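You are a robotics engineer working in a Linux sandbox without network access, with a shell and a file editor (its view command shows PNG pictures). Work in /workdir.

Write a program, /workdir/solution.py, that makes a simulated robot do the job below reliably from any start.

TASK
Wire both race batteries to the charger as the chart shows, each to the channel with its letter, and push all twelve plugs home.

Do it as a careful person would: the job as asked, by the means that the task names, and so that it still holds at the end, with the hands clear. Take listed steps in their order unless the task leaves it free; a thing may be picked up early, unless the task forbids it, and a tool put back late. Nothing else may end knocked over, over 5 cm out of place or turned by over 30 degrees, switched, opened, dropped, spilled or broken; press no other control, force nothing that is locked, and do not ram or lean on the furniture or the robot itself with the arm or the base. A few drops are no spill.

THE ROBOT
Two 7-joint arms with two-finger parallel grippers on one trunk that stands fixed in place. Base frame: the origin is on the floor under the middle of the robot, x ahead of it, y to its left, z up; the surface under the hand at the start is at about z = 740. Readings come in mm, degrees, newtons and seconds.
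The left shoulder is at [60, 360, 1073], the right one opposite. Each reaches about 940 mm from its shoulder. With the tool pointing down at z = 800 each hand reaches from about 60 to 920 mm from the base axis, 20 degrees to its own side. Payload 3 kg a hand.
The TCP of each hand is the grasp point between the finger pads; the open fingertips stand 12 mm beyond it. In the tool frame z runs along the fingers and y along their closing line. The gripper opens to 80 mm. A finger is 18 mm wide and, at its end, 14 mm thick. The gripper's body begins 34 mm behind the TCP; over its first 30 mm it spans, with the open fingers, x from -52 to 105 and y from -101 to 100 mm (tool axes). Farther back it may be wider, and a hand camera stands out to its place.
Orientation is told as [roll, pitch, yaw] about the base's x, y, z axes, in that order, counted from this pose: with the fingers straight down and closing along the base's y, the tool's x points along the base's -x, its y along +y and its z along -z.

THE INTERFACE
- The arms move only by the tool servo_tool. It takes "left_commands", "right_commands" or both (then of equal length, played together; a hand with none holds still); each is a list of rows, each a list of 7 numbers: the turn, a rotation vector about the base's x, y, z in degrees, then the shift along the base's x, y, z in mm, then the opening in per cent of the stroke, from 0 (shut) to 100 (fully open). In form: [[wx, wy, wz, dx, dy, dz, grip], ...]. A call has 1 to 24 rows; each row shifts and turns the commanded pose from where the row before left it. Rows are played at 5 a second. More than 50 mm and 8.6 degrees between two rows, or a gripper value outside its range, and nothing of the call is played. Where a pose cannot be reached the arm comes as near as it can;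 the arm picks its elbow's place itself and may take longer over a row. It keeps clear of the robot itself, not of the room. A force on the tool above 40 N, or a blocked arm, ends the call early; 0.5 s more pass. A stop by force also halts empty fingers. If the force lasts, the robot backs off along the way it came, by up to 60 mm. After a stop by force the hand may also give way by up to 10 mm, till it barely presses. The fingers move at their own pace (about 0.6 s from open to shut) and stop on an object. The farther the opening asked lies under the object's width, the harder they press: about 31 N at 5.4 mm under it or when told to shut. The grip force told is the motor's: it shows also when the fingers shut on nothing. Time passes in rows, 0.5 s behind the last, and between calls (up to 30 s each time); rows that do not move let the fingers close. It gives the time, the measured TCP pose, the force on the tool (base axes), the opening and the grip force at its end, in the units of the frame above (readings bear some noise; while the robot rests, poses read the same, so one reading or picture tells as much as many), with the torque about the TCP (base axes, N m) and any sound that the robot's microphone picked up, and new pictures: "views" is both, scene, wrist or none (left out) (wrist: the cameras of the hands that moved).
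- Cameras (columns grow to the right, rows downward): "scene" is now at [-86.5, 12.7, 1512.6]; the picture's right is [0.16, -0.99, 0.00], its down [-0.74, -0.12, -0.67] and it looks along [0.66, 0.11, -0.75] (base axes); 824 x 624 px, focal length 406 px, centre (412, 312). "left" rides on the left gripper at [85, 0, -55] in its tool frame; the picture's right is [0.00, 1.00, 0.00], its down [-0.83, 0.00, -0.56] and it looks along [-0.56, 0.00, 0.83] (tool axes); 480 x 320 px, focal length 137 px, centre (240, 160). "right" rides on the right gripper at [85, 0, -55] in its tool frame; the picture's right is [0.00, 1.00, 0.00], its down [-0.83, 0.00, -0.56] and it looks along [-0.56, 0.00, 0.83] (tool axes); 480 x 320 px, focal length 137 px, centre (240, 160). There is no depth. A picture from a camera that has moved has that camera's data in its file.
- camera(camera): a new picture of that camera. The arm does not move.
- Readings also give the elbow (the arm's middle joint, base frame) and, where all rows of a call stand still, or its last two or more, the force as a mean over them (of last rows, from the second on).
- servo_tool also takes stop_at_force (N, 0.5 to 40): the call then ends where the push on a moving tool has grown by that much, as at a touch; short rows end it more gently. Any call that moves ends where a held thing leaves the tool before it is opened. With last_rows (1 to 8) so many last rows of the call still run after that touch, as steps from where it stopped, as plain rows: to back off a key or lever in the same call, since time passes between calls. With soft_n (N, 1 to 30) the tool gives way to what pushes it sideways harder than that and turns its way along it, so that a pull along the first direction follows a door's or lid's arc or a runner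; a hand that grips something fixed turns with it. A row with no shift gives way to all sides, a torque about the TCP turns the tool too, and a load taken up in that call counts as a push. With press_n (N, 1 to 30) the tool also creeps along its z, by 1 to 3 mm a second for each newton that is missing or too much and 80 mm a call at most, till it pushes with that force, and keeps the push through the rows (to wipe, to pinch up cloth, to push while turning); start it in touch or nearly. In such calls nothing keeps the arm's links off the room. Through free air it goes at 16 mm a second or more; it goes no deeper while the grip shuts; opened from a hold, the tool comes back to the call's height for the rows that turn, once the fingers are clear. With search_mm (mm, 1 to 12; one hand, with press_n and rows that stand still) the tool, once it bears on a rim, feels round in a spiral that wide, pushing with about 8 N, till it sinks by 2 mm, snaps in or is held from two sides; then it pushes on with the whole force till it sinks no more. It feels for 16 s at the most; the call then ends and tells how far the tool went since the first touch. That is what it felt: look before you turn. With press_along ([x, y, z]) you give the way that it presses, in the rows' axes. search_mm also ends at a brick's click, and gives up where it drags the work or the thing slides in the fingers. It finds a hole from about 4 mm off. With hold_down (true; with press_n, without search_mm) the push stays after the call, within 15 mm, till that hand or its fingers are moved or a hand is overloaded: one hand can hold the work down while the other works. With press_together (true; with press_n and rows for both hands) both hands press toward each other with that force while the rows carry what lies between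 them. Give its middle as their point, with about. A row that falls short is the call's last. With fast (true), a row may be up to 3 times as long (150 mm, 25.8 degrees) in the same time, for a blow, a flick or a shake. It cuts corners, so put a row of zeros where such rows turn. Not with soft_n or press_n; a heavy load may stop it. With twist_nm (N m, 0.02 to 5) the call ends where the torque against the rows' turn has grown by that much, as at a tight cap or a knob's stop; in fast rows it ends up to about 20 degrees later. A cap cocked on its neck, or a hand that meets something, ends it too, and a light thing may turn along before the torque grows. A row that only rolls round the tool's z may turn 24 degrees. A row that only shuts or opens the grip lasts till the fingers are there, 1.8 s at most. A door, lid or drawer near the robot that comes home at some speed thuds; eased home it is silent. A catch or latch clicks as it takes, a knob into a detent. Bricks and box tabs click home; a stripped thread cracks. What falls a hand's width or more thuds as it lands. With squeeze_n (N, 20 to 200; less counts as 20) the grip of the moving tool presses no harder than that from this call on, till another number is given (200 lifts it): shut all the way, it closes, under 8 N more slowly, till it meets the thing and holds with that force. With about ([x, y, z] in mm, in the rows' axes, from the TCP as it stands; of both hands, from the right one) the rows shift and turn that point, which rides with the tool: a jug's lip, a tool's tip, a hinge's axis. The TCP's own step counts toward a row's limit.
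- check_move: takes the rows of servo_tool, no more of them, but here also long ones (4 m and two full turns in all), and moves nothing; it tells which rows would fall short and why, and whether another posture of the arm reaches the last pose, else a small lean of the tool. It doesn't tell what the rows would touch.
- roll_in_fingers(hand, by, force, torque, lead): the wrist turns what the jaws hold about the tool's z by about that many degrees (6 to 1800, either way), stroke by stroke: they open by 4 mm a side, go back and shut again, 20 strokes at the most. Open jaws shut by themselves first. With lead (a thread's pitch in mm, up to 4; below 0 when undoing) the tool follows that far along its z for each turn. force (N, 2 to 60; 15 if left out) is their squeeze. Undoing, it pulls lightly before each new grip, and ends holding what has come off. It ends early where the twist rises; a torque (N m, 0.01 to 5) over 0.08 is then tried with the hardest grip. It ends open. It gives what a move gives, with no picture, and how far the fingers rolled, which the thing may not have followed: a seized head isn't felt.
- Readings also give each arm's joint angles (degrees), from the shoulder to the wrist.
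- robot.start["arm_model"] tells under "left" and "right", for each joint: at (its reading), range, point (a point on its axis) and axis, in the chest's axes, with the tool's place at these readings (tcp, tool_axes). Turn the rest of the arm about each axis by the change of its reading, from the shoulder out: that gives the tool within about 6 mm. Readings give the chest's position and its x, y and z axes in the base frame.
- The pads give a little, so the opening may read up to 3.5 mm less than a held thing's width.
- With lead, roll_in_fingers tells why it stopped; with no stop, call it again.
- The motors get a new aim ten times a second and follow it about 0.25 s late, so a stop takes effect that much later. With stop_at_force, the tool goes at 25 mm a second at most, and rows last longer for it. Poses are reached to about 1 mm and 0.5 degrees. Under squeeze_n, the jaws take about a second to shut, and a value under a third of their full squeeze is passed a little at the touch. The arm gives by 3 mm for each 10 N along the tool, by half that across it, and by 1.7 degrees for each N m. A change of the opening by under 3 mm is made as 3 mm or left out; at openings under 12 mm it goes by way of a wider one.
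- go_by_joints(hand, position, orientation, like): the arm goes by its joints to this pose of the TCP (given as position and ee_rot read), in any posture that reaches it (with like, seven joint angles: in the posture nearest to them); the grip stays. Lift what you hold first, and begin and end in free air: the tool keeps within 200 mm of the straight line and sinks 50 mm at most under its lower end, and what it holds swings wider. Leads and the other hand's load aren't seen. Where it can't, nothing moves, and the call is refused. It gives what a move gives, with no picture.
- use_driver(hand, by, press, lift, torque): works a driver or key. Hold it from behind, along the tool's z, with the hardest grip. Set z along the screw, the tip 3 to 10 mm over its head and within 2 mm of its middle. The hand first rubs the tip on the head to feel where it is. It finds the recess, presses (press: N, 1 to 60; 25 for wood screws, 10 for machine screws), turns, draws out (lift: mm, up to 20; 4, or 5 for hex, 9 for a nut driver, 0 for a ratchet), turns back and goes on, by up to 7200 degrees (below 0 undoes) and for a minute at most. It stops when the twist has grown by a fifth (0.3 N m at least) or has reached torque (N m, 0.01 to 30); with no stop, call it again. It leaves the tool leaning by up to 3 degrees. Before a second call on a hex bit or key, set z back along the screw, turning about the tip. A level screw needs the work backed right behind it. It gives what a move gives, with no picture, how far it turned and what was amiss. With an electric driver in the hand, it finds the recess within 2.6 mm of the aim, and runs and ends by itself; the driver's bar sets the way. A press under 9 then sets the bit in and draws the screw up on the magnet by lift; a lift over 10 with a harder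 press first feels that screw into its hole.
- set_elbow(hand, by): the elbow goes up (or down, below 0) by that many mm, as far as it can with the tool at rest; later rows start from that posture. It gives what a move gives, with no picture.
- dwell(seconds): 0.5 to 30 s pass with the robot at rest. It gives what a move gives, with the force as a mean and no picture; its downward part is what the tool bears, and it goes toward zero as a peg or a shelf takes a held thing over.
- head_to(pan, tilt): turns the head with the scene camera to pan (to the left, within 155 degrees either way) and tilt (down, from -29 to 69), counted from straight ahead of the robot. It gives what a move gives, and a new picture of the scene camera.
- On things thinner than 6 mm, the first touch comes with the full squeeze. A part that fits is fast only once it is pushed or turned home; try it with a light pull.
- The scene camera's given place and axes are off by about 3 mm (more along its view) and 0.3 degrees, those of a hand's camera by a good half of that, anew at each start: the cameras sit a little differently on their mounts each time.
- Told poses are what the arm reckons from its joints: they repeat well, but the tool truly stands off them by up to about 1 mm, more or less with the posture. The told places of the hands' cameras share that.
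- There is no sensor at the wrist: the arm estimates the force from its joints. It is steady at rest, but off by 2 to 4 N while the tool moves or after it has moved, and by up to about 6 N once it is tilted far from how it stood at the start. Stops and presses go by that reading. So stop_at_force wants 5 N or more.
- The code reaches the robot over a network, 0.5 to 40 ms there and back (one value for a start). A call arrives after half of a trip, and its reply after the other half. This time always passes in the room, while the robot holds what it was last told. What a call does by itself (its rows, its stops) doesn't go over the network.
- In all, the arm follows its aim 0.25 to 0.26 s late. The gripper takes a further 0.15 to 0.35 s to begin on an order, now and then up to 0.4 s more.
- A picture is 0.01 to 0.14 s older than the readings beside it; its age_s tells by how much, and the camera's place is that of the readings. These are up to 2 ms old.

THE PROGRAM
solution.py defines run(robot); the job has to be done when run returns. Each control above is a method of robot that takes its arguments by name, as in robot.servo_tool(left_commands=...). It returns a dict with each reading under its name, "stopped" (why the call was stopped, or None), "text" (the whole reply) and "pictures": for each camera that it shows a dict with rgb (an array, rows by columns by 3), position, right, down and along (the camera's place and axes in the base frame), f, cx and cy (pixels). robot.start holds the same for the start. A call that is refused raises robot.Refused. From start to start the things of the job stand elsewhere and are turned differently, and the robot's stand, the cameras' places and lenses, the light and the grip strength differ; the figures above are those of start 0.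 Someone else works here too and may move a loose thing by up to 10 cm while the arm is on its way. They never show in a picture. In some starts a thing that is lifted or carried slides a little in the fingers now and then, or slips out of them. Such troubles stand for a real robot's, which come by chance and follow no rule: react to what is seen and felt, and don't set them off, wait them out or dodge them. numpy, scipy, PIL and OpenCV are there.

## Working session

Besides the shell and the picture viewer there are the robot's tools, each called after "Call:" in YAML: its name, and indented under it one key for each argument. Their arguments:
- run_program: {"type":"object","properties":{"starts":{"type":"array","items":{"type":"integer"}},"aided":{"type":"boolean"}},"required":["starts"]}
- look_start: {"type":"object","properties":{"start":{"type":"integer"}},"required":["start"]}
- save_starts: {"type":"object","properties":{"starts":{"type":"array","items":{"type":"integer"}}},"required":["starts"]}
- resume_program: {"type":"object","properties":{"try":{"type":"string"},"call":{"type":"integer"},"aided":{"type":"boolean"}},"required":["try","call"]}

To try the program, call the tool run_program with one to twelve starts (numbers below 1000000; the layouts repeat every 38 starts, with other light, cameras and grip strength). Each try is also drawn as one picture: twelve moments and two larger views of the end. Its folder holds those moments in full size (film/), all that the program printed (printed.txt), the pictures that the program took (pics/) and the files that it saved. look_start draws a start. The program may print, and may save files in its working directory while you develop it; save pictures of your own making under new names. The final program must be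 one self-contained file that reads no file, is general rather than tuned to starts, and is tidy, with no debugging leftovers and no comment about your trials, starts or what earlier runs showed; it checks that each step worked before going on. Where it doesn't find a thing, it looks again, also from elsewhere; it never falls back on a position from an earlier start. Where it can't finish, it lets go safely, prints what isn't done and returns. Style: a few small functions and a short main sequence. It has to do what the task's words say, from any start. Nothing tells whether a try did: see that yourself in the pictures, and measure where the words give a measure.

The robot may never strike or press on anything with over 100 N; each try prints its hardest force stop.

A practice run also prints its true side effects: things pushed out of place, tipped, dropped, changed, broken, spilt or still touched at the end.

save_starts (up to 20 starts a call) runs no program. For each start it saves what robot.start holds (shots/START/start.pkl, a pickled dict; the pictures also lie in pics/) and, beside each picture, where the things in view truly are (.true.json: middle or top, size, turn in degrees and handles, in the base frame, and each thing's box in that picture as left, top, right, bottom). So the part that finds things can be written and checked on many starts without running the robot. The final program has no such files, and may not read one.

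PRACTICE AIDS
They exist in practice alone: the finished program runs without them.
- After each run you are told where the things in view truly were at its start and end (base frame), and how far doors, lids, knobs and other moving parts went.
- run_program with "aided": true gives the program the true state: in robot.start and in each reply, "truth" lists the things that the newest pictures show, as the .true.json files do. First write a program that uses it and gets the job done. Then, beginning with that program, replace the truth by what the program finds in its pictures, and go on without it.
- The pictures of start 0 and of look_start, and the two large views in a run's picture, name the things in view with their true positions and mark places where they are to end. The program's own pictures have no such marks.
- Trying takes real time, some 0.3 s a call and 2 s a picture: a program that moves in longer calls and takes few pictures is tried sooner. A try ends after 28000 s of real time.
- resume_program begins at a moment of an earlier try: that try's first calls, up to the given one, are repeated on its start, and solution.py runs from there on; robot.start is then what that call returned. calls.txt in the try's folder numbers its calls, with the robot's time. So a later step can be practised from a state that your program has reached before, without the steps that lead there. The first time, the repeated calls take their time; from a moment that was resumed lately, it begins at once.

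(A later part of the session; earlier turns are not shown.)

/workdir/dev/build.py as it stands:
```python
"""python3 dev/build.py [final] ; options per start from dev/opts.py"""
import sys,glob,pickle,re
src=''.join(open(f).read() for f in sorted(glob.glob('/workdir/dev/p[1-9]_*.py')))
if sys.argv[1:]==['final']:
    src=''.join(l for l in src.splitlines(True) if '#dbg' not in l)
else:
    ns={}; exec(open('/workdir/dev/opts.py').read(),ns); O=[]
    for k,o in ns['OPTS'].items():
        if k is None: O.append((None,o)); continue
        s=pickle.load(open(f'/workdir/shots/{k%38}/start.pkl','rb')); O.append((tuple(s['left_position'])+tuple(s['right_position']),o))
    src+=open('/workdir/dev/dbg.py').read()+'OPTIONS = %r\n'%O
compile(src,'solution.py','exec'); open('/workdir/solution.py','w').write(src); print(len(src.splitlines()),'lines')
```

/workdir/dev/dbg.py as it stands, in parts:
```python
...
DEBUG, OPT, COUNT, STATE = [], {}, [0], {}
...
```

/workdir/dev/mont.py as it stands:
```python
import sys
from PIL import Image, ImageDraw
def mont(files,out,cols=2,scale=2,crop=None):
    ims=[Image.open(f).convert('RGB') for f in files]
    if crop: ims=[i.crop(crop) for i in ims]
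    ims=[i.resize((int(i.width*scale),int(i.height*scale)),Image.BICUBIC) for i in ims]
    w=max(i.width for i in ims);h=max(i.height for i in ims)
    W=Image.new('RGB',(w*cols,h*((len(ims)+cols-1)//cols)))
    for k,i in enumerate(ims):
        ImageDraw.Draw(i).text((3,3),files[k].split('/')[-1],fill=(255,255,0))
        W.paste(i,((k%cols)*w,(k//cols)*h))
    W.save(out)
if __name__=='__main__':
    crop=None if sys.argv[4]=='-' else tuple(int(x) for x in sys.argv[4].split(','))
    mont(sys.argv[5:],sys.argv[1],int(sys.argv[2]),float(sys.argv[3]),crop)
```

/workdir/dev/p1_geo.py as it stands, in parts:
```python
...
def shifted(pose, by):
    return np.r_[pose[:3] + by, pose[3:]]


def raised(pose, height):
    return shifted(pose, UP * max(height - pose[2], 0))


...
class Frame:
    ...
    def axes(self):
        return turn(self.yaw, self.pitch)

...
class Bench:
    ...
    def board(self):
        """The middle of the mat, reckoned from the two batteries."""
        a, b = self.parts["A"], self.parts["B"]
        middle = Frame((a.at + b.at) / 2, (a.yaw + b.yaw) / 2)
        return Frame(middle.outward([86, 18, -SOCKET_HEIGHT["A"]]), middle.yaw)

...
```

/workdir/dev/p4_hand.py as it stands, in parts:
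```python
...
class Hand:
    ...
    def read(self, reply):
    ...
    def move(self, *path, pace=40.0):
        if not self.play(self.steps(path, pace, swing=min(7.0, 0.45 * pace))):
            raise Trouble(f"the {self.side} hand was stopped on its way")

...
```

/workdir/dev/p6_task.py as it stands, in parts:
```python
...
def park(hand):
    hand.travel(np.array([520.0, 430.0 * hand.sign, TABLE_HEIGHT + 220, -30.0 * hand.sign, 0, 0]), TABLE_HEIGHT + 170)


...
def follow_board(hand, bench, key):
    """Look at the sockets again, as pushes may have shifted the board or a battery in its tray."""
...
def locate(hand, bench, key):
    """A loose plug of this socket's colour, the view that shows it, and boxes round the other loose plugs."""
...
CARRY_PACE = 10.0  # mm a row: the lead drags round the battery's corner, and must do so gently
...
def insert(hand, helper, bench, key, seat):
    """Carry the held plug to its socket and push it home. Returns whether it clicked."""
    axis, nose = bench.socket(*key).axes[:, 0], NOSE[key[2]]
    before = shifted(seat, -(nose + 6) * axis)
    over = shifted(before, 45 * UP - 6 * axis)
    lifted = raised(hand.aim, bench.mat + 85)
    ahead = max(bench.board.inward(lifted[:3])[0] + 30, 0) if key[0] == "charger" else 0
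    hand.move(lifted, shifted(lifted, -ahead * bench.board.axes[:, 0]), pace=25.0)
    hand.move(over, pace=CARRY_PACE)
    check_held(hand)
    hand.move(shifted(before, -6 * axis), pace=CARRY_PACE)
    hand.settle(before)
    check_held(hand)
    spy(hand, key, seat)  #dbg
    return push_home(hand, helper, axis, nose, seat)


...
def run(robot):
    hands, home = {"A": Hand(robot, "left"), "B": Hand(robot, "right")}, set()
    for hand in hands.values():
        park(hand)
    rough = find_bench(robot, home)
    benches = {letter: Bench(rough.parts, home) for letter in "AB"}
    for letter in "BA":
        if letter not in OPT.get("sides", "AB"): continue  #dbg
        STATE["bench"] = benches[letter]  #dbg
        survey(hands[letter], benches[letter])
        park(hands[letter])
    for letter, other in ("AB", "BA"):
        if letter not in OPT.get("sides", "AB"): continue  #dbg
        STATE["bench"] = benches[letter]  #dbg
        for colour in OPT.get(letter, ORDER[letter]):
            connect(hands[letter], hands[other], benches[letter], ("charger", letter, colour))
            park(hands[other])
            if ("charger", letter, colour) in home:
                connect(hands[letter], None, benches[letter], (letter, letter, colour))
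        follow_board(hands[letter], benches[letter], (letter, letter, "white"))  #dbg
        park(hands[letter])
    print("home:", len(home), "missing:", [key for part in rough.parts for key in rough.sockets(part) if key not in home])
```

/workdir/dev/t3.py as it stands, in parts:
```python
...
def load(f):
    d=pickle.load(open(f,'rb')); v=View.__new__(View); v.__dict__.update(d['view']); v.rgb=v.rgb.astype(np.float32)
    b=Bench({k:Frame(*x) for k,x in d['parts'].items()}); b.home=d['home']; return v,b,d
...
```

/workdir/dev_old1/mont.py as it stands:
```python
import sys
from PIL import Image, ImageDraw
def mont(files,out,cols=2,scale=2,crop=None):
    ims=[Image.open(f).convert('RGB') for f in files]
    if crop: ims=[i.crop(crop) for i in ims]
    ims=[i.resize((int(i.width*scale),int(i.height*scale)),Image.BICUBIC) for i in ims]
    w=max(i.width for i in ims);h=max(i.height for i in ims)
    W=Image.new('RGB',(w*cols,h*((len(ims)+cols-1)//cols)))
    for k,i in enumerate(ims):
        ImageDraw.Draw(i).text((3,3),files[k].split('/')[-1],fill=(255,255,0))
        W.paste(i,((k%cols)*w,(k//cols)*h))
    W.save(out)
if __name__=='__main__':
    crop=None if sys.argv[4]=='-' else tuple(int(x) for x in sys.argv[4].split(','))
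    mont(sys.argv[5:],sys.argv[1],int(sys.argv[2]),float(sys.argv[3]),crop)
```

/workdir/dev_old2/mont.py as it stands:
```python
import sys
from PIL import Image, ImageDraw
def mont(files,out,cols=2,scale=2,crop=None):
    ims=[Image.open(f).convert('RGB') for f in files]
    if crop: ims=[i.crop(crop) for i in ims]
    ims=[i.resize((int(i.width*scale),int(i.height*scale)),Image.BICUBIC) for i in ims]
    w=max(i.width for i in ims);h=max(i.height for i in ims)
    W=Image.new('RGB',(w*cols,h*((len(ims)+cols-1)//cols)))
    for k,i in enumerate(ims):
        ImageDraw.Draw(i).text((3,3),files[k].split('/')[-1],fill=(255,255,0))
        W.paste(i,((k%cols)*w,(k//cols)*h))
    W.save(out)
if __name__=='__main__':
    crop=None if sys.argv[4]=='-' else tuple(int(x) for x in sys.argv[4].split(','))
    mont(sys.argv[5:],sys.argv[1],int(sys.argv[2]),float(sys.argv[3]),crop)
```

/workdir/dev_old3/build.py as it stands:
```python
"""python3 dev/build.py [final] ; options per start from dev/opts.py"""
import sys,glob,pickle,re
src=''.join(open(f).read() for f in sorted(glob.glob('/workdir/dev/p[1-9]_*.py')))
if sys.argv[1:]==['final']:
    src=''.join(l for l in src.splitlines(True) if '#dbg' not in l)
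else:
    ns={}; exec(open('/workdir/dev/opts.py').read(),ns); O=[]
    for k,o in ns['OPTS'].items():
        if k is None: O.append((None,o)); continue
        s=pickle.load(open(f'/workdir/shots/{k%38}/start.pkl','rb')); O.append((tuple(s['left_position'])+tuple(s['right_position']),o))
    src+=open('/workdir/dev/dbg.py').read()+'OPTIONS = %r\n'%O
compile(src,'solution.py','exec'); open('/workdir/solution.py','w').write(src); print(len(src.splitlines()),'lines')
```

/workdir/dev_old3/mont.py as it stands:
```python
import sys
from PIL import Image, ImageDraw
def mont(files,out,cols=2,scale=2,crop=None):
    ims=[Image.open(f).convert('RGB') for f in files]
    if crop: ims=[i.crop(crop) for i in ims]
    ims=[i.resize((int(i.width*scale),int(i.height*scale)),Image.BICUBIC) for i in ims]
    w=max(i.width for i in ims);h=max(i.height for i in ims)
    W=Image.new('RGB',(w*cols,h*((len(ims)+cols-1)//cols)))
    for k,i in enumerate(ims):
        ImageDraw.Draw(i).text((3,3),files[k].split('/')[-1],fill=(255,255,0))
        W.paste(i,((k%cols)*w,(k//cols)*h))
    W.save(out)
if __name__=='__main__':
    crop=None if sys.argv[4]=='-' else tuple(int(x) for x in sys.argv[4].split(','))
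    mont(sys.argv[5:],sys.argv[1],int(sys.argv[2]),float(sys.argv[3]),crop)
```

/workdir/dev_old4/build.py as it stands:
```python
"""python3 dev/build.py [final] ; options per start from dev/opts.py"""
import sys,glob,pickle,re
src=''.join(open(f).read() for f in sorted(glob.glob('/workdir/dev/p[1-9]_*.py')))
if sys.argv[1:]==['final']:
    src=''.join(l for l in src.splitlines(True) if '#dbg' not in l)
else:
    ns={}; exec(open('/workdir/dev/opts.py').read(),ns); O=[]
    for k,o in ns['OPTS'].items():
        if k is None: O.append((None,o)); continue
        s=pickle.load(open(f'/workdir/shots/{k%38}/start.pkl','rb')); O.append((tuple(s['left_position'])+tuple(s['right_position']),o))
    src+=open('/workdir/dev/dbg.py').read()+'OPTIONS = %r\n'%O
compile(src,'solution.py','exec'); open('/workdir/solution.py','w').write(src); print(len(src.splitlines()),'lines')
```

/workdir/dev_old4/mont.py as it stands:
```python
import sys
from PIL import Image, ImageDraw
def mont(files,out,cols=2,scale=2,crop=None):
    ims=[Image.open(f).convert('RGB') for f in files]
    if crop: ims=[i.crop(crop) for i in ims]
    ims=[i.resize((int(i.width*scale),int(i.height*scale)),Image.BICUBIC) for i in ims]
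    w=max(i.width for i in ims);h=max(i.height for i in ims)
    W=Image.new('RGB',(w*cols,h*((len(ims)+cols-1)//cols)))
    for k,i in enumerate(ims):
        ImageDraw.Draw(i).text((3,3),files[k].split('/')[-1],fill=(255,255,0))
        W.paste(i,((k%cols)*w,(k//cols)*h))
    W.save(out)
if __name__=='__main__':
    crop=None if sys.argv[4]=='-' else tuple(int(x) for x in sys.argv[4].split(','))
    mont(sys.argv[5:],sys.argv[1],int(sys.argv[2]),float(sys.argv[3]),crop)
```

View /workdir/v/a.png

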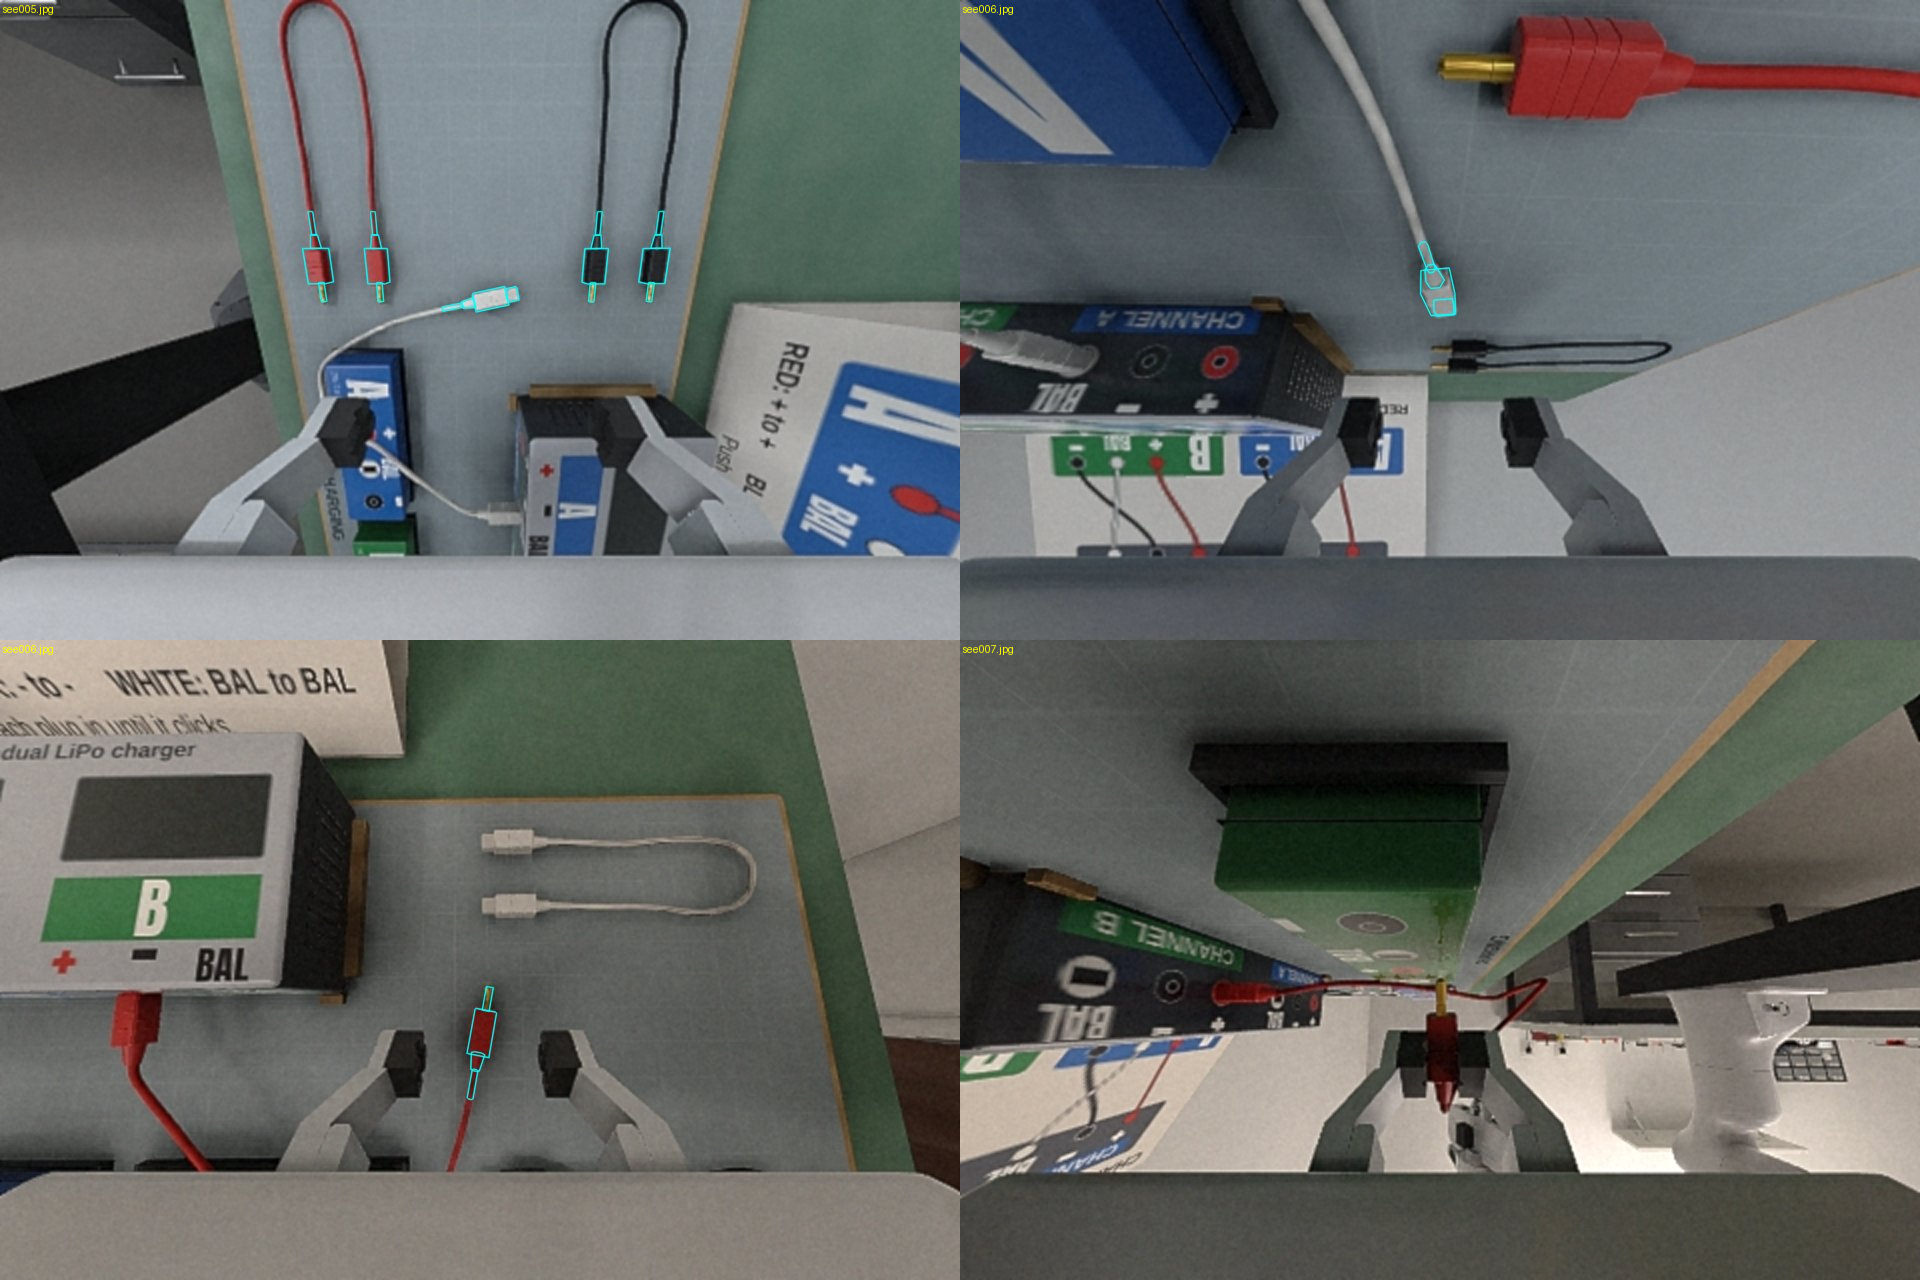

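```bash
cd /workdir; cat > /tmp/m3.py <<'E'
import pickle,glob,sys,re,numpy as np
for run in sorted(glob.glob('runs/01[16789]_*')+glob.glob('runs/031_*')):
    try: log=open(f'{run}/printed.txt').read()
    except: continue
    T={int(a):float(b) for a,b in re.findall(r'see#(\d+) ([\d.]+)',log)}
    seq=[];cur=None;P={}
    for line in log.splitlines():
        m=re.search(r"plan \('(\w+)', '(.)', '(\w+)'",line)
        if m: cur=m.group(1)[0]+m.group(3)[0]; seq.append(cur); side=m.group(2)
        m=re.search(r'see#(\d+)',line)
        if m: P[int(m.group(1))]=(len(seq),cur)
    if not seq: continue
    last={}; ev={}
    for f in sorted(glob.glob(f'{run}/see*.pkl')):
        n=int(f[-7:-4]); d=pickle.load(open(f,'rb')); y0=d['parts']['charger'][0][1]
        for t in d.get('all') or []:
            if t['name'].endswith('lead'):
                k=(t['name'].split()[0][0],'A' if t['centre'][1]>y0 else 'B'); c=np.array(t['centre'])
                if abs(c[1]-y0)<200 or k[1]==side: continue
                if k in last and np.linalg.norm(c-last[k])>2.9: ev[P.get(n)]=round(max(ev.get(P.get(n),0),np.linalg.norm(c-last[k])))
                last[k]=c
    print(run[5:],side,' '.join(seq[:12]),ev)
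E
python3 /tmp/m3.py; grep -n "" runs/031_start2/calls.txt | sed -n '38,62p' | cut -d: -f2 | tr '\n' ';'
```

```text
011_start1 A cw cw {}
011_start2 B cr cr {}
011_start4 A cw {}
011_start5 B cr {}
016_start1 A cw Aw Aw Aw Aw cb Ab Ab Ab Ab cr Ar {}
016_start2 B cr Br Br Br Br cw Bw Bw Bw Bw cb Bb {}
016_start4 A cw Aw Aw Aw Aw cb Ab Ab Ab Ab cr Ar {}
016_start5 B cr Br Br Br Br cw cw cw cw Bw Bw Bw {}
017_start1 A Aw Ar Ab cr cw cb {}
017_start2 A Aw Aw cw cw Ar Ar cr cr Ab cb {}
017_start3 A Aw Ar Ab Ab cr cr cw cb cb {}
017_start4 A Ab cb Aw cw cw Ar cr cr {}
017_start5 B Br Bw {}
017_start6 B Br cr Bw cw cw Bb Bb cb {}
017_start7 B Bw Bb Br cr cb cb cw cw {}
017_start8 B Br cr Bw cw cw Bb cb {}
018_start1 A cw Aw Aw cb Ab cr Ar Ar {(1, 'cw'): 6}
018_start2 B cr Br cw cb Bb Bb {(1, 'cr'): 5}
018_start3 A cw Aw Aw cb Ab Ab cr Ar {(1, 'cw'): 97}
018_start4 B cr Br cw Bw Bw cb Bb {}
018_start5 A cb Ab Ab cw Aw Aw cr Ar {}
018_start6 B cr Br Br cw cw cb Bb Bb {}
019_start1 A cw cw cb Ab Ab {(1, 'cw'): 14}
019_start2 B cr Br cw Bw Bw Bw cb Bb Bb Bb {}
019_start3 A cw Aw Aw Aw cb Ab Ab Ab cr Ar {}
019_start4 B cr Br Br Br cb Bb Bb Bb {(1, 'cr'): 47}
019_start5 A cw Aw cb cb Ab Ab Ab {(1, 'cw'): 18}
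019_start6 B cr Br cw Bw Bw Bw cb Bb {}
019_start7 A cw Aw cb Ab cr Ar {}
019_start8 B cr Br cw Bw Bw Bw cb Bb Bb Bb {(1, 'cr'): 10}
031_start1 A cw Aw Aw Aw Aw cr cr Ar Ar Ar Ar {(1, 'cw'): 5}
031_start10 B cr Br cw Bw cb Bb {}
031_start2 B cr cw cb Bb {}
031_start3 A cw Aw Aw cb Ab cr Ar {}
031_start4 B cr cw Bw {}
031_start5 A cw Aw cb Ab Ab cr Ar {}
031_start8 B cr Br Br cw Bw cb Bb {(2, 'Br'): 21}
031_start9 A cw Aw Aw Aw Aw cb Ab cr Ar {}
38 56.0 s servo_tool;39 57.9 s servo_tool;40 58.6 s servo_tool;41 59.3 s servo_tool;42 60.0 s servo_tool;43 60.8 s servo_tool;44 61.5 s servo_tool;45 62.2 s servo_tool;46 62.9 s servo_tool;47 63.6 s servo_tool;48 64.3 s servo_tool;49 65.0 s servo_tool;50 65.7 s servo_tool;51 67.2 s servo_tool;52 68.9 s servo_tool;53 71.8 s servo_tool;54 75.3 s servo_tool;55 77.4 s servo_tool;56 78.1 s servo_tool;57 78.1 s camera;58 81.9 s servo_tool;59 82.6 s servo_tool;60 82.6 s camera;61 88.2 s servo_tool;62 88.9 s servo_tool;
```

```bash
cd /workdir; cat > /tmp/m4.py <<'E'
import pickle,glob,sys,re,numpy as np
def things(f):
    d=pickle.load(open(f,'rb')); y0=d['parts']['charger'][0][1]; out={}
    for t in d.get('all') or []:
        if t['name'].endswith('plug'): continue
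        c=np.array(t['centre']); n=t['name']
        if n.endswith('lead'): n=n[0]+('A' if c[1]>y0 else 'B')
        out[n]=np.r_[c,t.get('yaw') or 0]
    return out
for run in '018_start1 018_start2 018_start3 019_start1 019_start4 019_start5 019_start8 031_start1 031_start2 031_start4'.split():
    fs=sorted(glob.glob(f'runs/{run}/see*.pkl')); a={};b={}
    for f in fs[:2]: a.update(things(f))
    for f in fs[2:5][::-1]: b.update(things(f))
    print(run,' '.join('%s%s'%(k[:9],np.round(b[k]-a[k])[[0,1,2]].astype(int).tolist()) for k in a if k in b).replace(', ',','))
E
python3 /tmp/m4.py
```

```text
018_start1 rA[-2,-1,0] wA[-72,-191,17] bA[0,0,0] bB[-3,0,0] rB[-3,1,0] wB[-4,5,0]
018_start2 rA[5,-1,0] wA[-1,-1,0] bA[-3,-1,0] bB[0,-1,0] rB[-76,192,15] wB[18,16,4]
018_start3 rA[2,0,0] wA[-69,-184,14] bA[-3,-1,0] bB[9,4,0] rB[0,1,0] wB[-44,86,13]
019_start1 rA[-182,89,-747] wA[-68,-210,26] bA[0,-15,0] bB[3,-6,0] rB[0,-3,0] wB[14,-1,0]
019_start4 rA[-8,-6,-1] wA[-27,-39,0] bA[-20,3,0] bB[-2,0,0] rB[-61,187,11] wB[-87,14,0]
019_start5 rA[-2,-2,0] wA[-85,-197,17] bA[-2,0,0] bB[-4,1,0] rB[-17,6,0] wB[-12,9,0]
019_start8 rA[-9,4,0] wA[1,0,0] bA[0,0,0] bB[0,0,0] rB[-75,194,15] wB[0,0,0]
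031_start1 rA[-11,6,-1] wA[-71,-191,17] bA[-16,-8,0] bB[-5,2,0] rB[2,1,0] wB[-4,2,0]
031_start2 rA[0,0,0] wA[2,1,0] bA[2,2,0] bB[0,-1,0] rB[-135,257,-22] wB[2,2,0]
031_start4 rA[0,0,0] wA[0,0,0] bA[0,0,0] bB[-1,0,0] rB[-109,217,26] wB[0,0,0]
```

```bash
cd /workdir; cp -r dev dev_old5; python3 - <<'E'
import re
p='dev/p6_task.py'; s=open(p).read()
s=s.replace('''    hand.move(lifted, shifted(lifted, -ahead * bench.board.axes[:, 0]), pace=25.0)
    hand.move(over, pace=CARRY_PACE)
''','''    if key[0] == "charger" and OPT.get("carry"):  #dbg
        top = bench.mat + OPT["carry"]  #dbg
        hand.move(raised(lifted, top), shifted(raised(lifted, top), -max(ahead - 25, 0) * bench.board.axes[:, 0]), pace=25.0)  #dbg
        hand.move(np.r_[raised(over, top)[:3], lifted[3:]], raised(over, top), pace=15.0)  #dbg
    else:  #dbg
        hand.move(lifted, shifted(lifted, -ahead * bench.board.axes[:, 0]), pace=25.0)
    hand.move(over, pace=CARRY_PACE)
''')
s=s.replace('''            park(hands[other])
            if ("charger"''','''            park(hands[other])
            if OPT.get("quick"): locate(hands[letter], benches[letter], (letter, letter, colour)); break  #dbg
            if ("charger"''')
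s=s.replace('''        follow_board(hands[letter], benches[letter], (letter, letter, "white"))  #dbg
''','')
open(p,'w').write(s)
E
cat > dev/opts.py <<'E'
OPTS={k:{'quick':1,'tries':1,'carry':85 if k in (1,2,4) else 150} for k in range(1,9)}
E
python3 dev/build.py
```

```text
1136 lines
```

Call:
run_program:
  starts: [1,2,4,3,5,8]
  aided: true

```text
start 1: the program ran to its end; ended at 179 s after 109 calls; force stops 0; side effects: none; picture: runs/032_start1/film.png
truly, at the start (base frame, mm): red lead middle [588.0, 271.0, 752.0]; red plug middle [569.0, 177.0, 754.0], turned -179.0 degrees; red plug middle [611.0, 178.0, 754.0], turned -179.0 degrees; white lead middle [686.0, 272.0, 752.0]; white plug middle [667.0, 181.0, 754.0], turned -179.0 degrees; white plug middle [709.0, 182.0, 754.0], turned -179.0 degrees; black lead middle [784.0, 274.0, 752.0]; black plug middle [765.0, 180.0, 754.0], turned -179.0 degrees; black plug middle [807.0, 180.0, 754.0], turned -179.0 degrees; black lead middle [597.0, -345.0, 752.0]; black plug middle [574.0, -252.0, 754.0], turned 1.0 degrees; black plug middle [616.0, -251.0, 754.0], turned 1.0 degrees; red lead middle [695.0, -344.0, 752.0]; red plug middle [672.0, -251.0, 754.0], turned 1.0 degrees; red plug middle [714.0, -250.0, 754.0], turned 1.0 degrees; white lead middle [792.0, -343.0, 752.0]
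truly, at the end (base frame, mm): red lead middle [588.0, 271.0, 752.0]; red plug middle [569.0, 177.0, 754.0], turned -179.0 degrees; red plug middle [611.0, 178.0, 754.0], turned -179.0 degrees; white lead middle [635.0, 67.0, 774.0]; white plug middle [703.0, -8.0, 781.0], turned -89.0 degrees; white plug middle [728.0, 148.0, 756.0], turned -59.0 degrees; black lead middle [784.0, 274.0, 752.0]; black plug middle [765.0, 180.0, 754.0], turned -179.0 degrees; black plug middle [807.0, 180.0, 754.0], turned -179.0 degrees; black lead middle [597.0, -345.0, 752.0]; black plug middle [574.0, -252.0, 754.0], turned 1.0 degrees; black plug middle [616.0, -251.0, 754.0], turned 1.0 degrees; red lead middle [638.0, -128.0, 773.0]; red plug middle [707.0, -64.0, 781.0], turned -89.0 degrees; red plug middle [745.0, -171.0, 755.0], turned -101.0 degrees; white lead middle [792.0, -343.0, 752.0]
 ('charger', 'B', 'red') (0, False, 0.0, 0, 0.0) [ 18. -28.  40.] [1. 0. 0.] False
  see#7 132.0 r 0.89 (-15 -216 5) h91 p-1 e(-0 -1 -0)
   gripped 136.9 11.2 [0.4 0.  0.3]
  see#8 148.5 
   held: truth-want [ 1. -0.  0.] tilt 90 yaw -89.0
   entered 150.9 depth 2.4 [-11.6  -0.1  -0.2]
  ! right 160.3 heard snap row 3 (right hand): it sank and bears again, or is held from two sides; th [702.2 -63.8 788.3] [-1.  -0.1  2.7]
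   searched 160.3 depth 14.4 [ 0.4 -0.3  0.2] [-1.7  1.6  2.2]
   pushed 160.3 True [ 0.4 -0.3  0.2] 11.2
  see#9 174.7 r 1.00 (59 -136 6) h-14 p0 e(-1 1 -0) | b 0.86 (-71 -216 5) h92 p0 e(-0 -1 0) | b 0.63 (-113 -216 5) h92 p0 e(-0 -1 0) | w 0.84 (83 -218 5) h90 p0 e(67 -244 -27) | w 0.87 (126 -218 5) h90 p0 e(110 -244 -27)
home: 2 missing: [('A', 'A', 'red'), ('A', 'A', 'black'), ('A', 'A', 'white'), ('B', 'B', 'red'), ('B', 'B', 'black'), ('B', 'B', 'white'), ('charger', 'A', 'red'), ('charger', 'A', 'black'), ('charger', 'B', 'black'), ('charger', 'B', 'white')]

start 2: the program ran to its end; ended at 184 s after 118 calls; force stops 0; side effects: none; picture: runs/032_start2/film.png
truly, at the start (base frame, mm): red lead middle [589.0, 257.0, 752.0]; red plug middle [568.0, 163.0, 754.0], turned 180.0 degrees; red plug middle [610.0, 163.0, 754.0], turned 180.0 degrees; white lead middle [687.0, 257.0, 752.0]; white plug middle [666.0, 166.0, 754.0], turned 180.0 degrees; white plug middle [708.0, 166.0, 754.0], turned 180.0 degrees; black lead middle [785.0, 256.0, 752.0]; black plug middle [764.0, 163.0, 754.0], turned 180.0 degrees; black plug middle [806.0, 163.0, 754.0], turned 180.0 degrees; black lead middle [588.0, -360.0, 752.0]; black plug middle [567.0, -266.0, 754.0], turned 0.0 degrees; black plug middle [609.0, -266.0, 754.0], turned 0.0 degrees; red lead middle [686.0, -360.0, 752.0]; red plug middle [665.0, -266.0, 754.0], turned 0.0 degrees; red plug middle [707.0, -266.0, 754.0], turned 0.0 degrees; white lead middle [784.0, -360.0, 752.0]
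truly, at the end (base frame, mm): red lead middle [589.0, 257.0, 752.0]; red plug middle [568.0, 163.0, 754.0], turned -180.0 degrees; red plug middle [610.0, 163.0, 754.0], turned -180.0 degrees; white lead middle [632.0, 52.0, 774.0]; white plug middle [699.0, -23.0, 781.0], turned -92.0 degrees; white plug middle [727.0, 129.0, 756.0], turned -61.0 degrees; black lead middle [785.0, 256.0, 752.0]; black plug middle [765.0, 163.0, 754.0], turned -179.0 degrees; black plug middle [806.0, 163.0, 754.0], turned 180.0 degrees; black lead middle [588.0, -360.0, 752.0]; black plug middle [567.0, -266.0, 754.0], turned 0.0 degrees; black plug middle [609.0, -266.0, 754.0], turned 0.0 degrees; red lead middle [636.0, -165.0, 772.0]; red plug middle [703.0, -80.0, 781.0], turned -90.0 degrees; red plug middle [735.0, -242.0, 755.0], turned -112.0 degrees; white lead middle [784.0, -360.0, 752.0]
 'B', 'red') (0, False, 0.0, 0, 0.0) [ 18. -28.  40.] [-0.  0.  0.] False
  see#7 134.1 r 0.85 (-15 -216 5) h90 p1 e(-0 -2 0)
   gripped 139.0 11.2 [ 0.3 -0.   0.2]
  see#8 150.3 
   held: truth-want [ 2. -0.  0.] tilt 90 yaw -90.0
   entered 154.0 depth 8.7 [-5.3 -0.2  0.3]
   hold 159.1 [ 1.4  0.  19.8]
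     step [-5.2 -0.3  0.3] [-9.3 -3.5  2.4]
     step [-4.2 -0.2  0.3] [-12.1  -4.    2.8]
     step [-1.8 -0.   0.2] [-7.8 -3.3  0.2]
     step [ 0.4 -0.1  0.1] [-12.   -3.2   2.7]
   pushed 162.7 True [ 0.4 -0.2  0.1] 11.2
  see#9 179.1 r 0.88 (54 -190 5) h-23 p0 e(-2 1 -1) | b 0.76 (-71 -215 5) h91 p0 e(-1 -0 0) | b 0.57 (-113 -216 5) h91 p0 e(-1 -1 0) | w 0.87 (125 -218 6) h89 p0 e(106 -247 -27) | w 0.95 (83 -218 6) h88 p0 e(64 -247 -27)
home: 2 missing: [('A', 'A', 'red'), ('A', 'A', 'black'), ('A', 'A', 'white'), ('B', 'B', 'red'), ('B', 'B', 'black'), ('B', 'B', 'white'), ('charger', 'A', 'red'), ('charger', 'A', 'black'), ('charger', 'B', 'black'), ('charger', 'B', 'white')]

start 4: the program ran to its end; ended at 174 s after 108 calls; force stops 0; side effects: none; picture: runs/032_start4/film.png
truly, at the start (base frame, mm): red lead middle [649.0, 338.0, 752.0]; red plug middle [630.0, 244.0, 754.0], turned -179.0 degrees; red plug middle [672.0, 245.0, 754.0], turned -179.0 degrees; white lead middle [747.0, 340.0, 752.0]; white plug middle [728.0, 249.0, 754.0], turned -179.0 degrees; white plug middle [770.0, 250.0, 754.0], turned -179.0 degrees; black lead middle [845.0, 342.0, 752.0]; black plug middle [826.0, 248.0, 754.0], turned -179.0 degrees; black plug middle [868.0, 249.0, 754.0], turned -179.0 degrees; black lead middle [661.0, -278.0, 752.0]; black plug middle [638.0, -185.0, 754.0], turned 1.0 degrees; black plug middle [680.0, -184.0, 754.0], turned 1.0 degrees; red lead middle [759.0, -276.0, 752.0]; red plug middle [736.0, -183.0, 754.0], turned 1.0 degrees; red plug middle [778.0, -182.0, 754.0], turned 1.0 degrees; white lead middle [857.0, -274.0, 752.0]
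truly, at the end (base frame, mm): red lead middle [649.0, 339.0, 752.0]; red plug middle [631.0, 245.0, 755.0], turned -179.0 degrees; red plug middle [673.0, 246.0, 755.0], turned -179.0 degrees; white lead middle [707.0, 128.0, 772.0]; white plug middle [765.0, 62.0, 781.0], turned -91.0 degrees; white plug middle [816.0, 166.0, 755.0], turned -80.0 degrees; black lead middle [845.0, 343.0, 752.0]; black plug middle [827.0, 249.0, 754.0], turned -178.0 degrees; black plug middle [869.0, 250.0, 754.0], turned -179.0 degrees; black lead middle [662.0, -277.0, 752.0]; black plug middle [639.0, -184.0, 754.0], turned 1.0 degrees; black plug middle [681.0, -183.0, 754.0], turned 1.0 degrees; red lead middle [695.0, -59.0, 774.0]; red plug middle [768.0, 6.0, 781.0], turned -89.0 degrees; red plug middle [797.0, -116.0, 756.0], turned -108.0 degrees; white lead middle [857.0, -273.0, 752.0]
harger', 'B', 'red') (0, False, 0.0, 0, 0.0) [ 18. -28.  40.] [1. 0. 0.] False
  see#7 124.7 r 0.85 (-15 -215 5) h91 p1 e(-0 0 0)
   gripped 129.5 11.0 [-0.3 -0.  -1. ]
  see#8 140.9 
   held: truth-want [ 1. -0.  0.] tilt 91 yaw -89.0
   entered 143.9 depth 5.3 [-8.7 -0.4 -1. ]
   hold 148.3 [ 8.3 -5.1 12.6]
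     step [-8.6 -0.2 -0.9] [-2.   0.   0.1]
     step [-6.2 -0.3 -1. ] [-6.7 -0.8  0.7]
     step [-4.2 -0.1 -1.1] [-14.6  -4.1   4. ]
     step [-1.6 -0.3 -1. ] [-9.1 -1.4  0.9]
   pushed 152.0 True [-2.3 -0.3 -1.1] 11.0
  see#9 169.5 r 0.96 (45 -149 5) h-22 p-0 e(-1 1 -1) | b 0.92 (-71 -215 5) h91 p0 e(-1 0 1) | b 0.85 (-113 -215 6) h91 p0 e(-1 1 1) | w 0.85 (125 -218 5) h90 p0 e(112 -244 -27) | w 0.82 (83 -218 5) h90 p0 e(70 -244 -26)
home: 2 missing: [('A', 'A', 'red'), ('A', 'A', 'black'), ('A', 'A', 'white'), ('B', 'B', 'red'), ('B', 'B', 'black'), ('B', 'B', 'white'), ('charger', 'A', 'red'), ('charger', 'A', 'black'), ('charger', 'B', 'black'), ('charger', 'B', 'white')]

start 3: the program ran to its end; ended at 180 s after 108 calls; force stops 0; side effects: none; picture: runs/032_start3/film.png
truly, at the start (base frame, mm): red lead middle [614.0, 287.0, 752.0]; red plug middle [593.0, 193.0, 754.0], turned -180.0 degrees; red plug middle [635.0, 193.0, 754.0], turned -180.0 degrees; white lead middle [712.0, 287.0, 752.0]; white plug middle [691.0, 196.0, 754.0], turned -180.0 degrees; white plug middle [733.0, 196.0, 754.0], turned -180.0 degrees; black lead middle [810.0, 287.0, 752.0]; black plug middle [789.0, 193.0, 754.0], turned -180.0 degrees; black plug middle [831.0, 193.0, 754.0], turned -180.0 degrees; black lead middle [615.0, -330.0, 752.0]; black plug middle [594.0, -236.0, 754.0], turned 0.0 degrees; black plug middle [636.0, -236.0, 754.0], turned 0.0 degrees; red lead middle [713.0, -330.0, 752.0]; red plug middle [692.0, -236.0, 754.0], turned 0.0 degrees; red plug middle [734.0, -236.0, 754.0], turned 0.0 degrees; white lead middle [811.0, -329.0, 752.0]
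truly, at the end (base frame, mm): red lead middle [614.0, 287.0, 752.0]; red plug middle [594.0, 193.0, 754.0], turned -180.0 degrees; red plug middle [636.0, 193.0, 754.0], turned 180.0 degrees; white lead middle [636.0, 56.0, 776.0]; white plug middle [726.0, 6.0, 781.0], turned -90.0 degrees; white plug middle [714.0, 136.0, 758.0], turned -55.0 degrees; black lead middle [810.0, 287.0, 752.0]; black plug middle [789.0, 193.0, 754.0], turned -180.0 degrees; black plug middle [831.0, 193.0, 754.0], turned -180.0 degrees; black lead middle [615.0, -330.0, 752.0]; black plug middle [594.0, -236.0, 754.0], turned 0.0 degrees; black plug middle [636.0, -236.0, 754.0], turned 0.0 degrees; red lead middle [637.0, -94.0, 776.0]; red plug middle [729.0, -49.0, 781.0], turned -90.0 degrees; red plug middle [722.0, -164.0, 757.0], turned -118.0 degrees; white lead middle [811.0, -329.0, 752.0]
 -218 5) h89 p0 e(106 -245 -27)
plan ('charger', 'B', 'red') (0, False, 0.0, 0, 0.0) [ 18. -28.  40.] [0. 0. 0.] False
  see#7 130.4 r 0.79 (-15 -217 5) h90 p-3 e(-1 -2 -1)
   gripped 135.0 11.3 [ 0.4  0.  -0.2]
  see#8 148.3 
   held: truth-want [1. 1. 1.] tilt 90 yaw -90.0
   entered 152.2 depth 8.3 [-5.7 -0.4  0. ]
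   hold 157.1 [ 5.1 -3.3 15.1]
     step [-5.5 -0.4 -0.1] [-6.9 -1.4 -1.2]
     step [-4.2 -0.5  0.2] [-12.9  -3.4   1.7]
     step [-0.5 -0.7  0. ] [-6.9 -2.5 -0.1]
   pushed 160.0 True [-0.5 -0.8 -0.1] 11.3
  see#9 175.9 r 0.66 (14 -142 5) h-34 p-0 e(-2 1 -3) | b 0.76 (-71 -216 5) h91 p0 e(-1 -2 -0) | b 0.56 (-113 -216 5) h91 p0 e(-1 -2 -0) | w 0.97 (83 -219 6) h89 p0 e(63 -246 -27) | w 0.87 (126 -219 6) h89 p0 e(106 -246 -27)
home: 2 missing: [('A', 'A', 'red'), ('A', 'A', 'black'), ('A', 'A', 'white'), ('B', 'B', 'red'), ('B', 'B', 'black'), ('B', 'B', 'white'), ('charger', 'A', 'red'), ('charger', 'A', 'black'), ('charger', 'B', 'black'), ('charger', 'B', 'white')]

start 5: the program ran to its end; ended at 177 s after 107 calls; force stops 0; side effects: none; picture: runs/032_start5/film.png
truly, at the start (base frame, mm): red lead middle [650.0, 284.0, 752.0]; red plug middle [629.0, 191.0, 754.0], turned -180.0 degrees; red plug middle [671.0, 191.0, 754.0], turned 180.0 degrees; white lead middle [748.0, 284.0, 752.0]; white plug middle [727.0, 194.0, 754.0], turned -180.0 degrees; white plug middle [769.0, 194.0, 754.0], turned 180.0 degrees; black lead middle [846.0, 284.0, 752.0]; black plug middle [825.0, 190.0, 754.0], turned -180.0 degrees; black plug middle [867.0, 190.0, 754.0], turned 180.0 degrees; black lead middle [651.0, -332.0, 752.0]; black plug middle [629.0, -238.0, 754.0], turned 0.0 degrees; black plug middle [671.0, -239.0, 754.0], turned 0.0 degrees; red lead middle [748.0, -332.0, 752.0]; red plug middle [727.0, -239.0, 754.0], turned 0.0 degrees; red plug middle [769.0, -239.0, 754.0], turned 0.0 degrees; white lead middle [846.0, -332.0, 752.0]
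truly, at the end (base frame, mm): red lead middle [650.0, 284.0, 752.0]; red plug middle [629.0, 191.0, 754.0], turned -180.0 degrees; red plug middle [671.0, 191.0, 754.0], turned -180.0 degrees; white lead middle [671.0, 54.0, 776.0]; white plug middle [760.0, 4.0, 781.0], turned -91.0 degrees; white plug middle [749.0, 133.0, 758.0], turned -55.0 degrees; black lead middle [846.0, 284.0, 752.0]; black plug middle [825.0, 191.0, 754.0], turned -180.0 degrees; black plug middle [867.0, 191.0, 754.0], turned -180.0 degrees; black lead middle [651.0, -332.0, 752.0]; black plug middle [629.0, -238.0, 754.0], turned 0.0 degrees; black plug middle [671.0, -238.0, 754.0], turned 0.0 degrees; red lead middle [672.0, -97.0, 776.0]; red plug middle [764.0, -52.0, 781.0], turned -90.0 degrees; red plug middle [757.0, -167.0, 757.0], turned -117.0 degrees; white lead middle [846.0, -332.0, 752.0]
125 -218 5) h90 p0 e(108 -245 -26)
plan ('charger', 'B', 'red') (0, False, 0.0, 0, 0.0) [ 18. -28.  40.] [0. 0. 0.] False
  see#7 126.8 r 0.96 (-15 -216 5) h90 p-1 e(0 -1 1)
   gripped 131.2 11.1 [-0.4  0.  -0.1]
  see#8 144.6 
   held: truth-want [ 1. -0. -0.] tilt 90 yaw -90.0
   entered 148.2 depth 8.8 [-5.2 -0.7 -0.1]
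   hold 152.6 [ 2.6 -0.7 14.8]
     step [-5.1 -0.5 -0.1] [-7.1 -2.3  1. ]
     step [-1.6 -0.8  0. ] [-7.2 -2.4  1.8]
     step [ 0.4 -0.7 -0.3] [-14.6  -4.5   5.2]
   pushed 155.4 True [ 0.4 -0.7 -0.4] 11.1
  see#9 172.1 r 0.88 (14 -141 5) h-34 p-0 e(-0 2 -2) | b 1.05 (-71 -215 5) h91 p0 e(1 -1 1) | b 0.88 (-113 -215 6) h91 p0 e(1 -1 1) | w 0.97 (83 -219 6) h89 p0 e(65 -246 -26) | w 0.92 (125 -218 5) h89 p0 e(108 -245 -26)
home: 2 missing: [('A', 'A', 'red'), ('A', 'A', 'black'), ('A', 'A', 'white'), ('B', 'B', 'red'), ('B', 'B', 'black'), ('B', 'B', 'white'), ('charger', 'A', 'red'), ('charger', 'A', 'black'), ('charger', 'B', 'black'), ('charger', 'B', 'white')]

start 8: the program ran to its end; ended at 177 s after 105 calls; force stops 0; side effects: none; picture: runs/032_start8/film.png
truly, at the start (base frame, mm): red lead middle [595.0, 294.0, 752.0]; red plug middle [574.0, 200.0, 754.0], turned 179.0 degrees; red plug middle [616.0, 200.0, 754.0], turned 179.0 degrees; white lead middle [693.0, 293.0, 752.0]; white plug middle [672.0, 202.0, 754.0], turned 179.0 degrees; white plug middle [714.0, 202.0, 754.0], turned 179.0 degrees; black lead middle [791.0, 292.0, 752.0]; black plug middle [770.0, 198.0, 754.0], turned 179.0 degrees; black plug middle [812.0, 198.0, 754.0], turned 179.0 degrees; black lead middle [590.0, -323.0, 752.0]; black plug middle [569.0, -229.0, 754.0], turned -1.0 degrees; black plug middle [612.0, -229.0, 754.0], turned -1.0 degrees; red lead middle [688.0, -324.0, 752.0]; red plug middle [667.0, -230.0, 754.0], turned -1.0 degrees; red plug middle [709.0, -230.0, 754.0], turned -1.0 degrees; white lead middle [786.0, -324.0, 752.0]
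truly, at the end (base frame, mm): red lead middle [595.0, 294.0, 752.0]; red plug middle [574.0, 200.0, 754.0], turned 179.0 degrees; red plug middle [616.0, 200.0, 754.0], turned 179.0 degrees; white lead middle [615.0, 62.0, 776.0]; white plug middle [704.0, 12.0, 781.0], turned -91.0 degrees; white plug middle [694.0, 140.0, 758.0], turned -56.0 degrees; black lead middle [791.0, 292.0, 752.0]; black plug middle [770.0, 198.0, 754.0], turned 180.0 degrees; black plug middle [812.0, 198.0, 754.0], turned 180.0 degrees; black lead middle [590.0, -323.0, 752.0]; black plug middle [570.0, -229.0, 754.0], turned -1.0 degrees; black plug middle [612.0, -229.0, 754.0], turned 0.0 degrees; red lead middle [618.0, -94.0, 776.0]; red plug middle [705.0, -165.0, 757.0], turned -118.0 degrees; white lead middle [786.0, -324.0, 752.0]; white plug middle [766.0, -234.0, 754.0], turned -1.0 degrees
19 6) h89 p0 e(103 -248 -27)
plan ('charger', 'B', 'red') (0, False, 0.0, 0, 0.0) [ 18. -28.  40.] [-1.  0.  0.] False
  see#7 128.7 r 0.89 (-15 -217 6) h89 p-2 e(-1 -2 1)
   gripped 133.2 11.2 [ 0.5 -0.  -0.8]
  see#8 146.6 
   held: truth-want [ 2. -0.  0.] tilt 90 yaw -90.0
   entered 150.2 depth 7.9 [-6.1  0.2  0. ]
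   hold 153.7 [ 7.  -3.1 11.2]
     step [-6.   0.4  0.1] [-8.9  0.   0.6]
     step [-4.7  0.5  0.1] [-11.4  -1.5  -2.1]
     step [-0.9  0.3  0.1] [-7.2  0.1 -0.9]
   pushed 156.7 True [-0.8  0.3  0.1] 11.2
  see#9 172.6 r 0.91 (22 -149 6) h-33 p-0 e(-0 0 -2) | b 0.94 (-70 -215 6) h90 p0 e(-0 -1 1) | b 0.88 (-112 -215 5) h90 p0 e(-0 -1 1) | w 0.91 (84 -217 5) h89 p0 e(61 -246 -26) | w 0.86 (126 -218 6) h89 p0 e(103 -247 -26)
home: 2 missing: [('A', 'A', 'red'), ('A', 'A', 'black'), ('A', 'A', 'white'), ('B', 'B', 'red'), ('B', 'B', 'black'), ('B', 'B', 'white'), ('charger', 'A', 'red'), ('charger', 'A', 'black'), ('charger', 'B', 'black'), ('charger', 'B', 'white')]
```

```bash
cd /workdir; python3 dev/mont.py v/a.png 3 0.66 - runs/032_start1/see005.jpg runs/032_start2/see005.jpg runs/032_start4/see005.jpg runs/032_start4/see009.jpg runs/032_start3/see005.jpg runs/032_start3/see009.jpg; grep -h "see#5\|see#9" runs/032_start[124358]/printed.txt | grep -o "[rw] [0-9.]* ([-0-9]* [-0-9]* [0-9]*) h-\?[0-5]\?[0-9] " | tr '\n' ';'
```

```text
r 1.00 (59 -136 6) h-14 ;r 0.88 (54 -190 5) h-23 ;r 0.66 (14 -142 5) h-34 ;r 0.96 (45 -149 5) h-22 ;r 0.88 (14 -141 5) h-34 ;r 0.91 (22 -149 6) h-33 ;
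```

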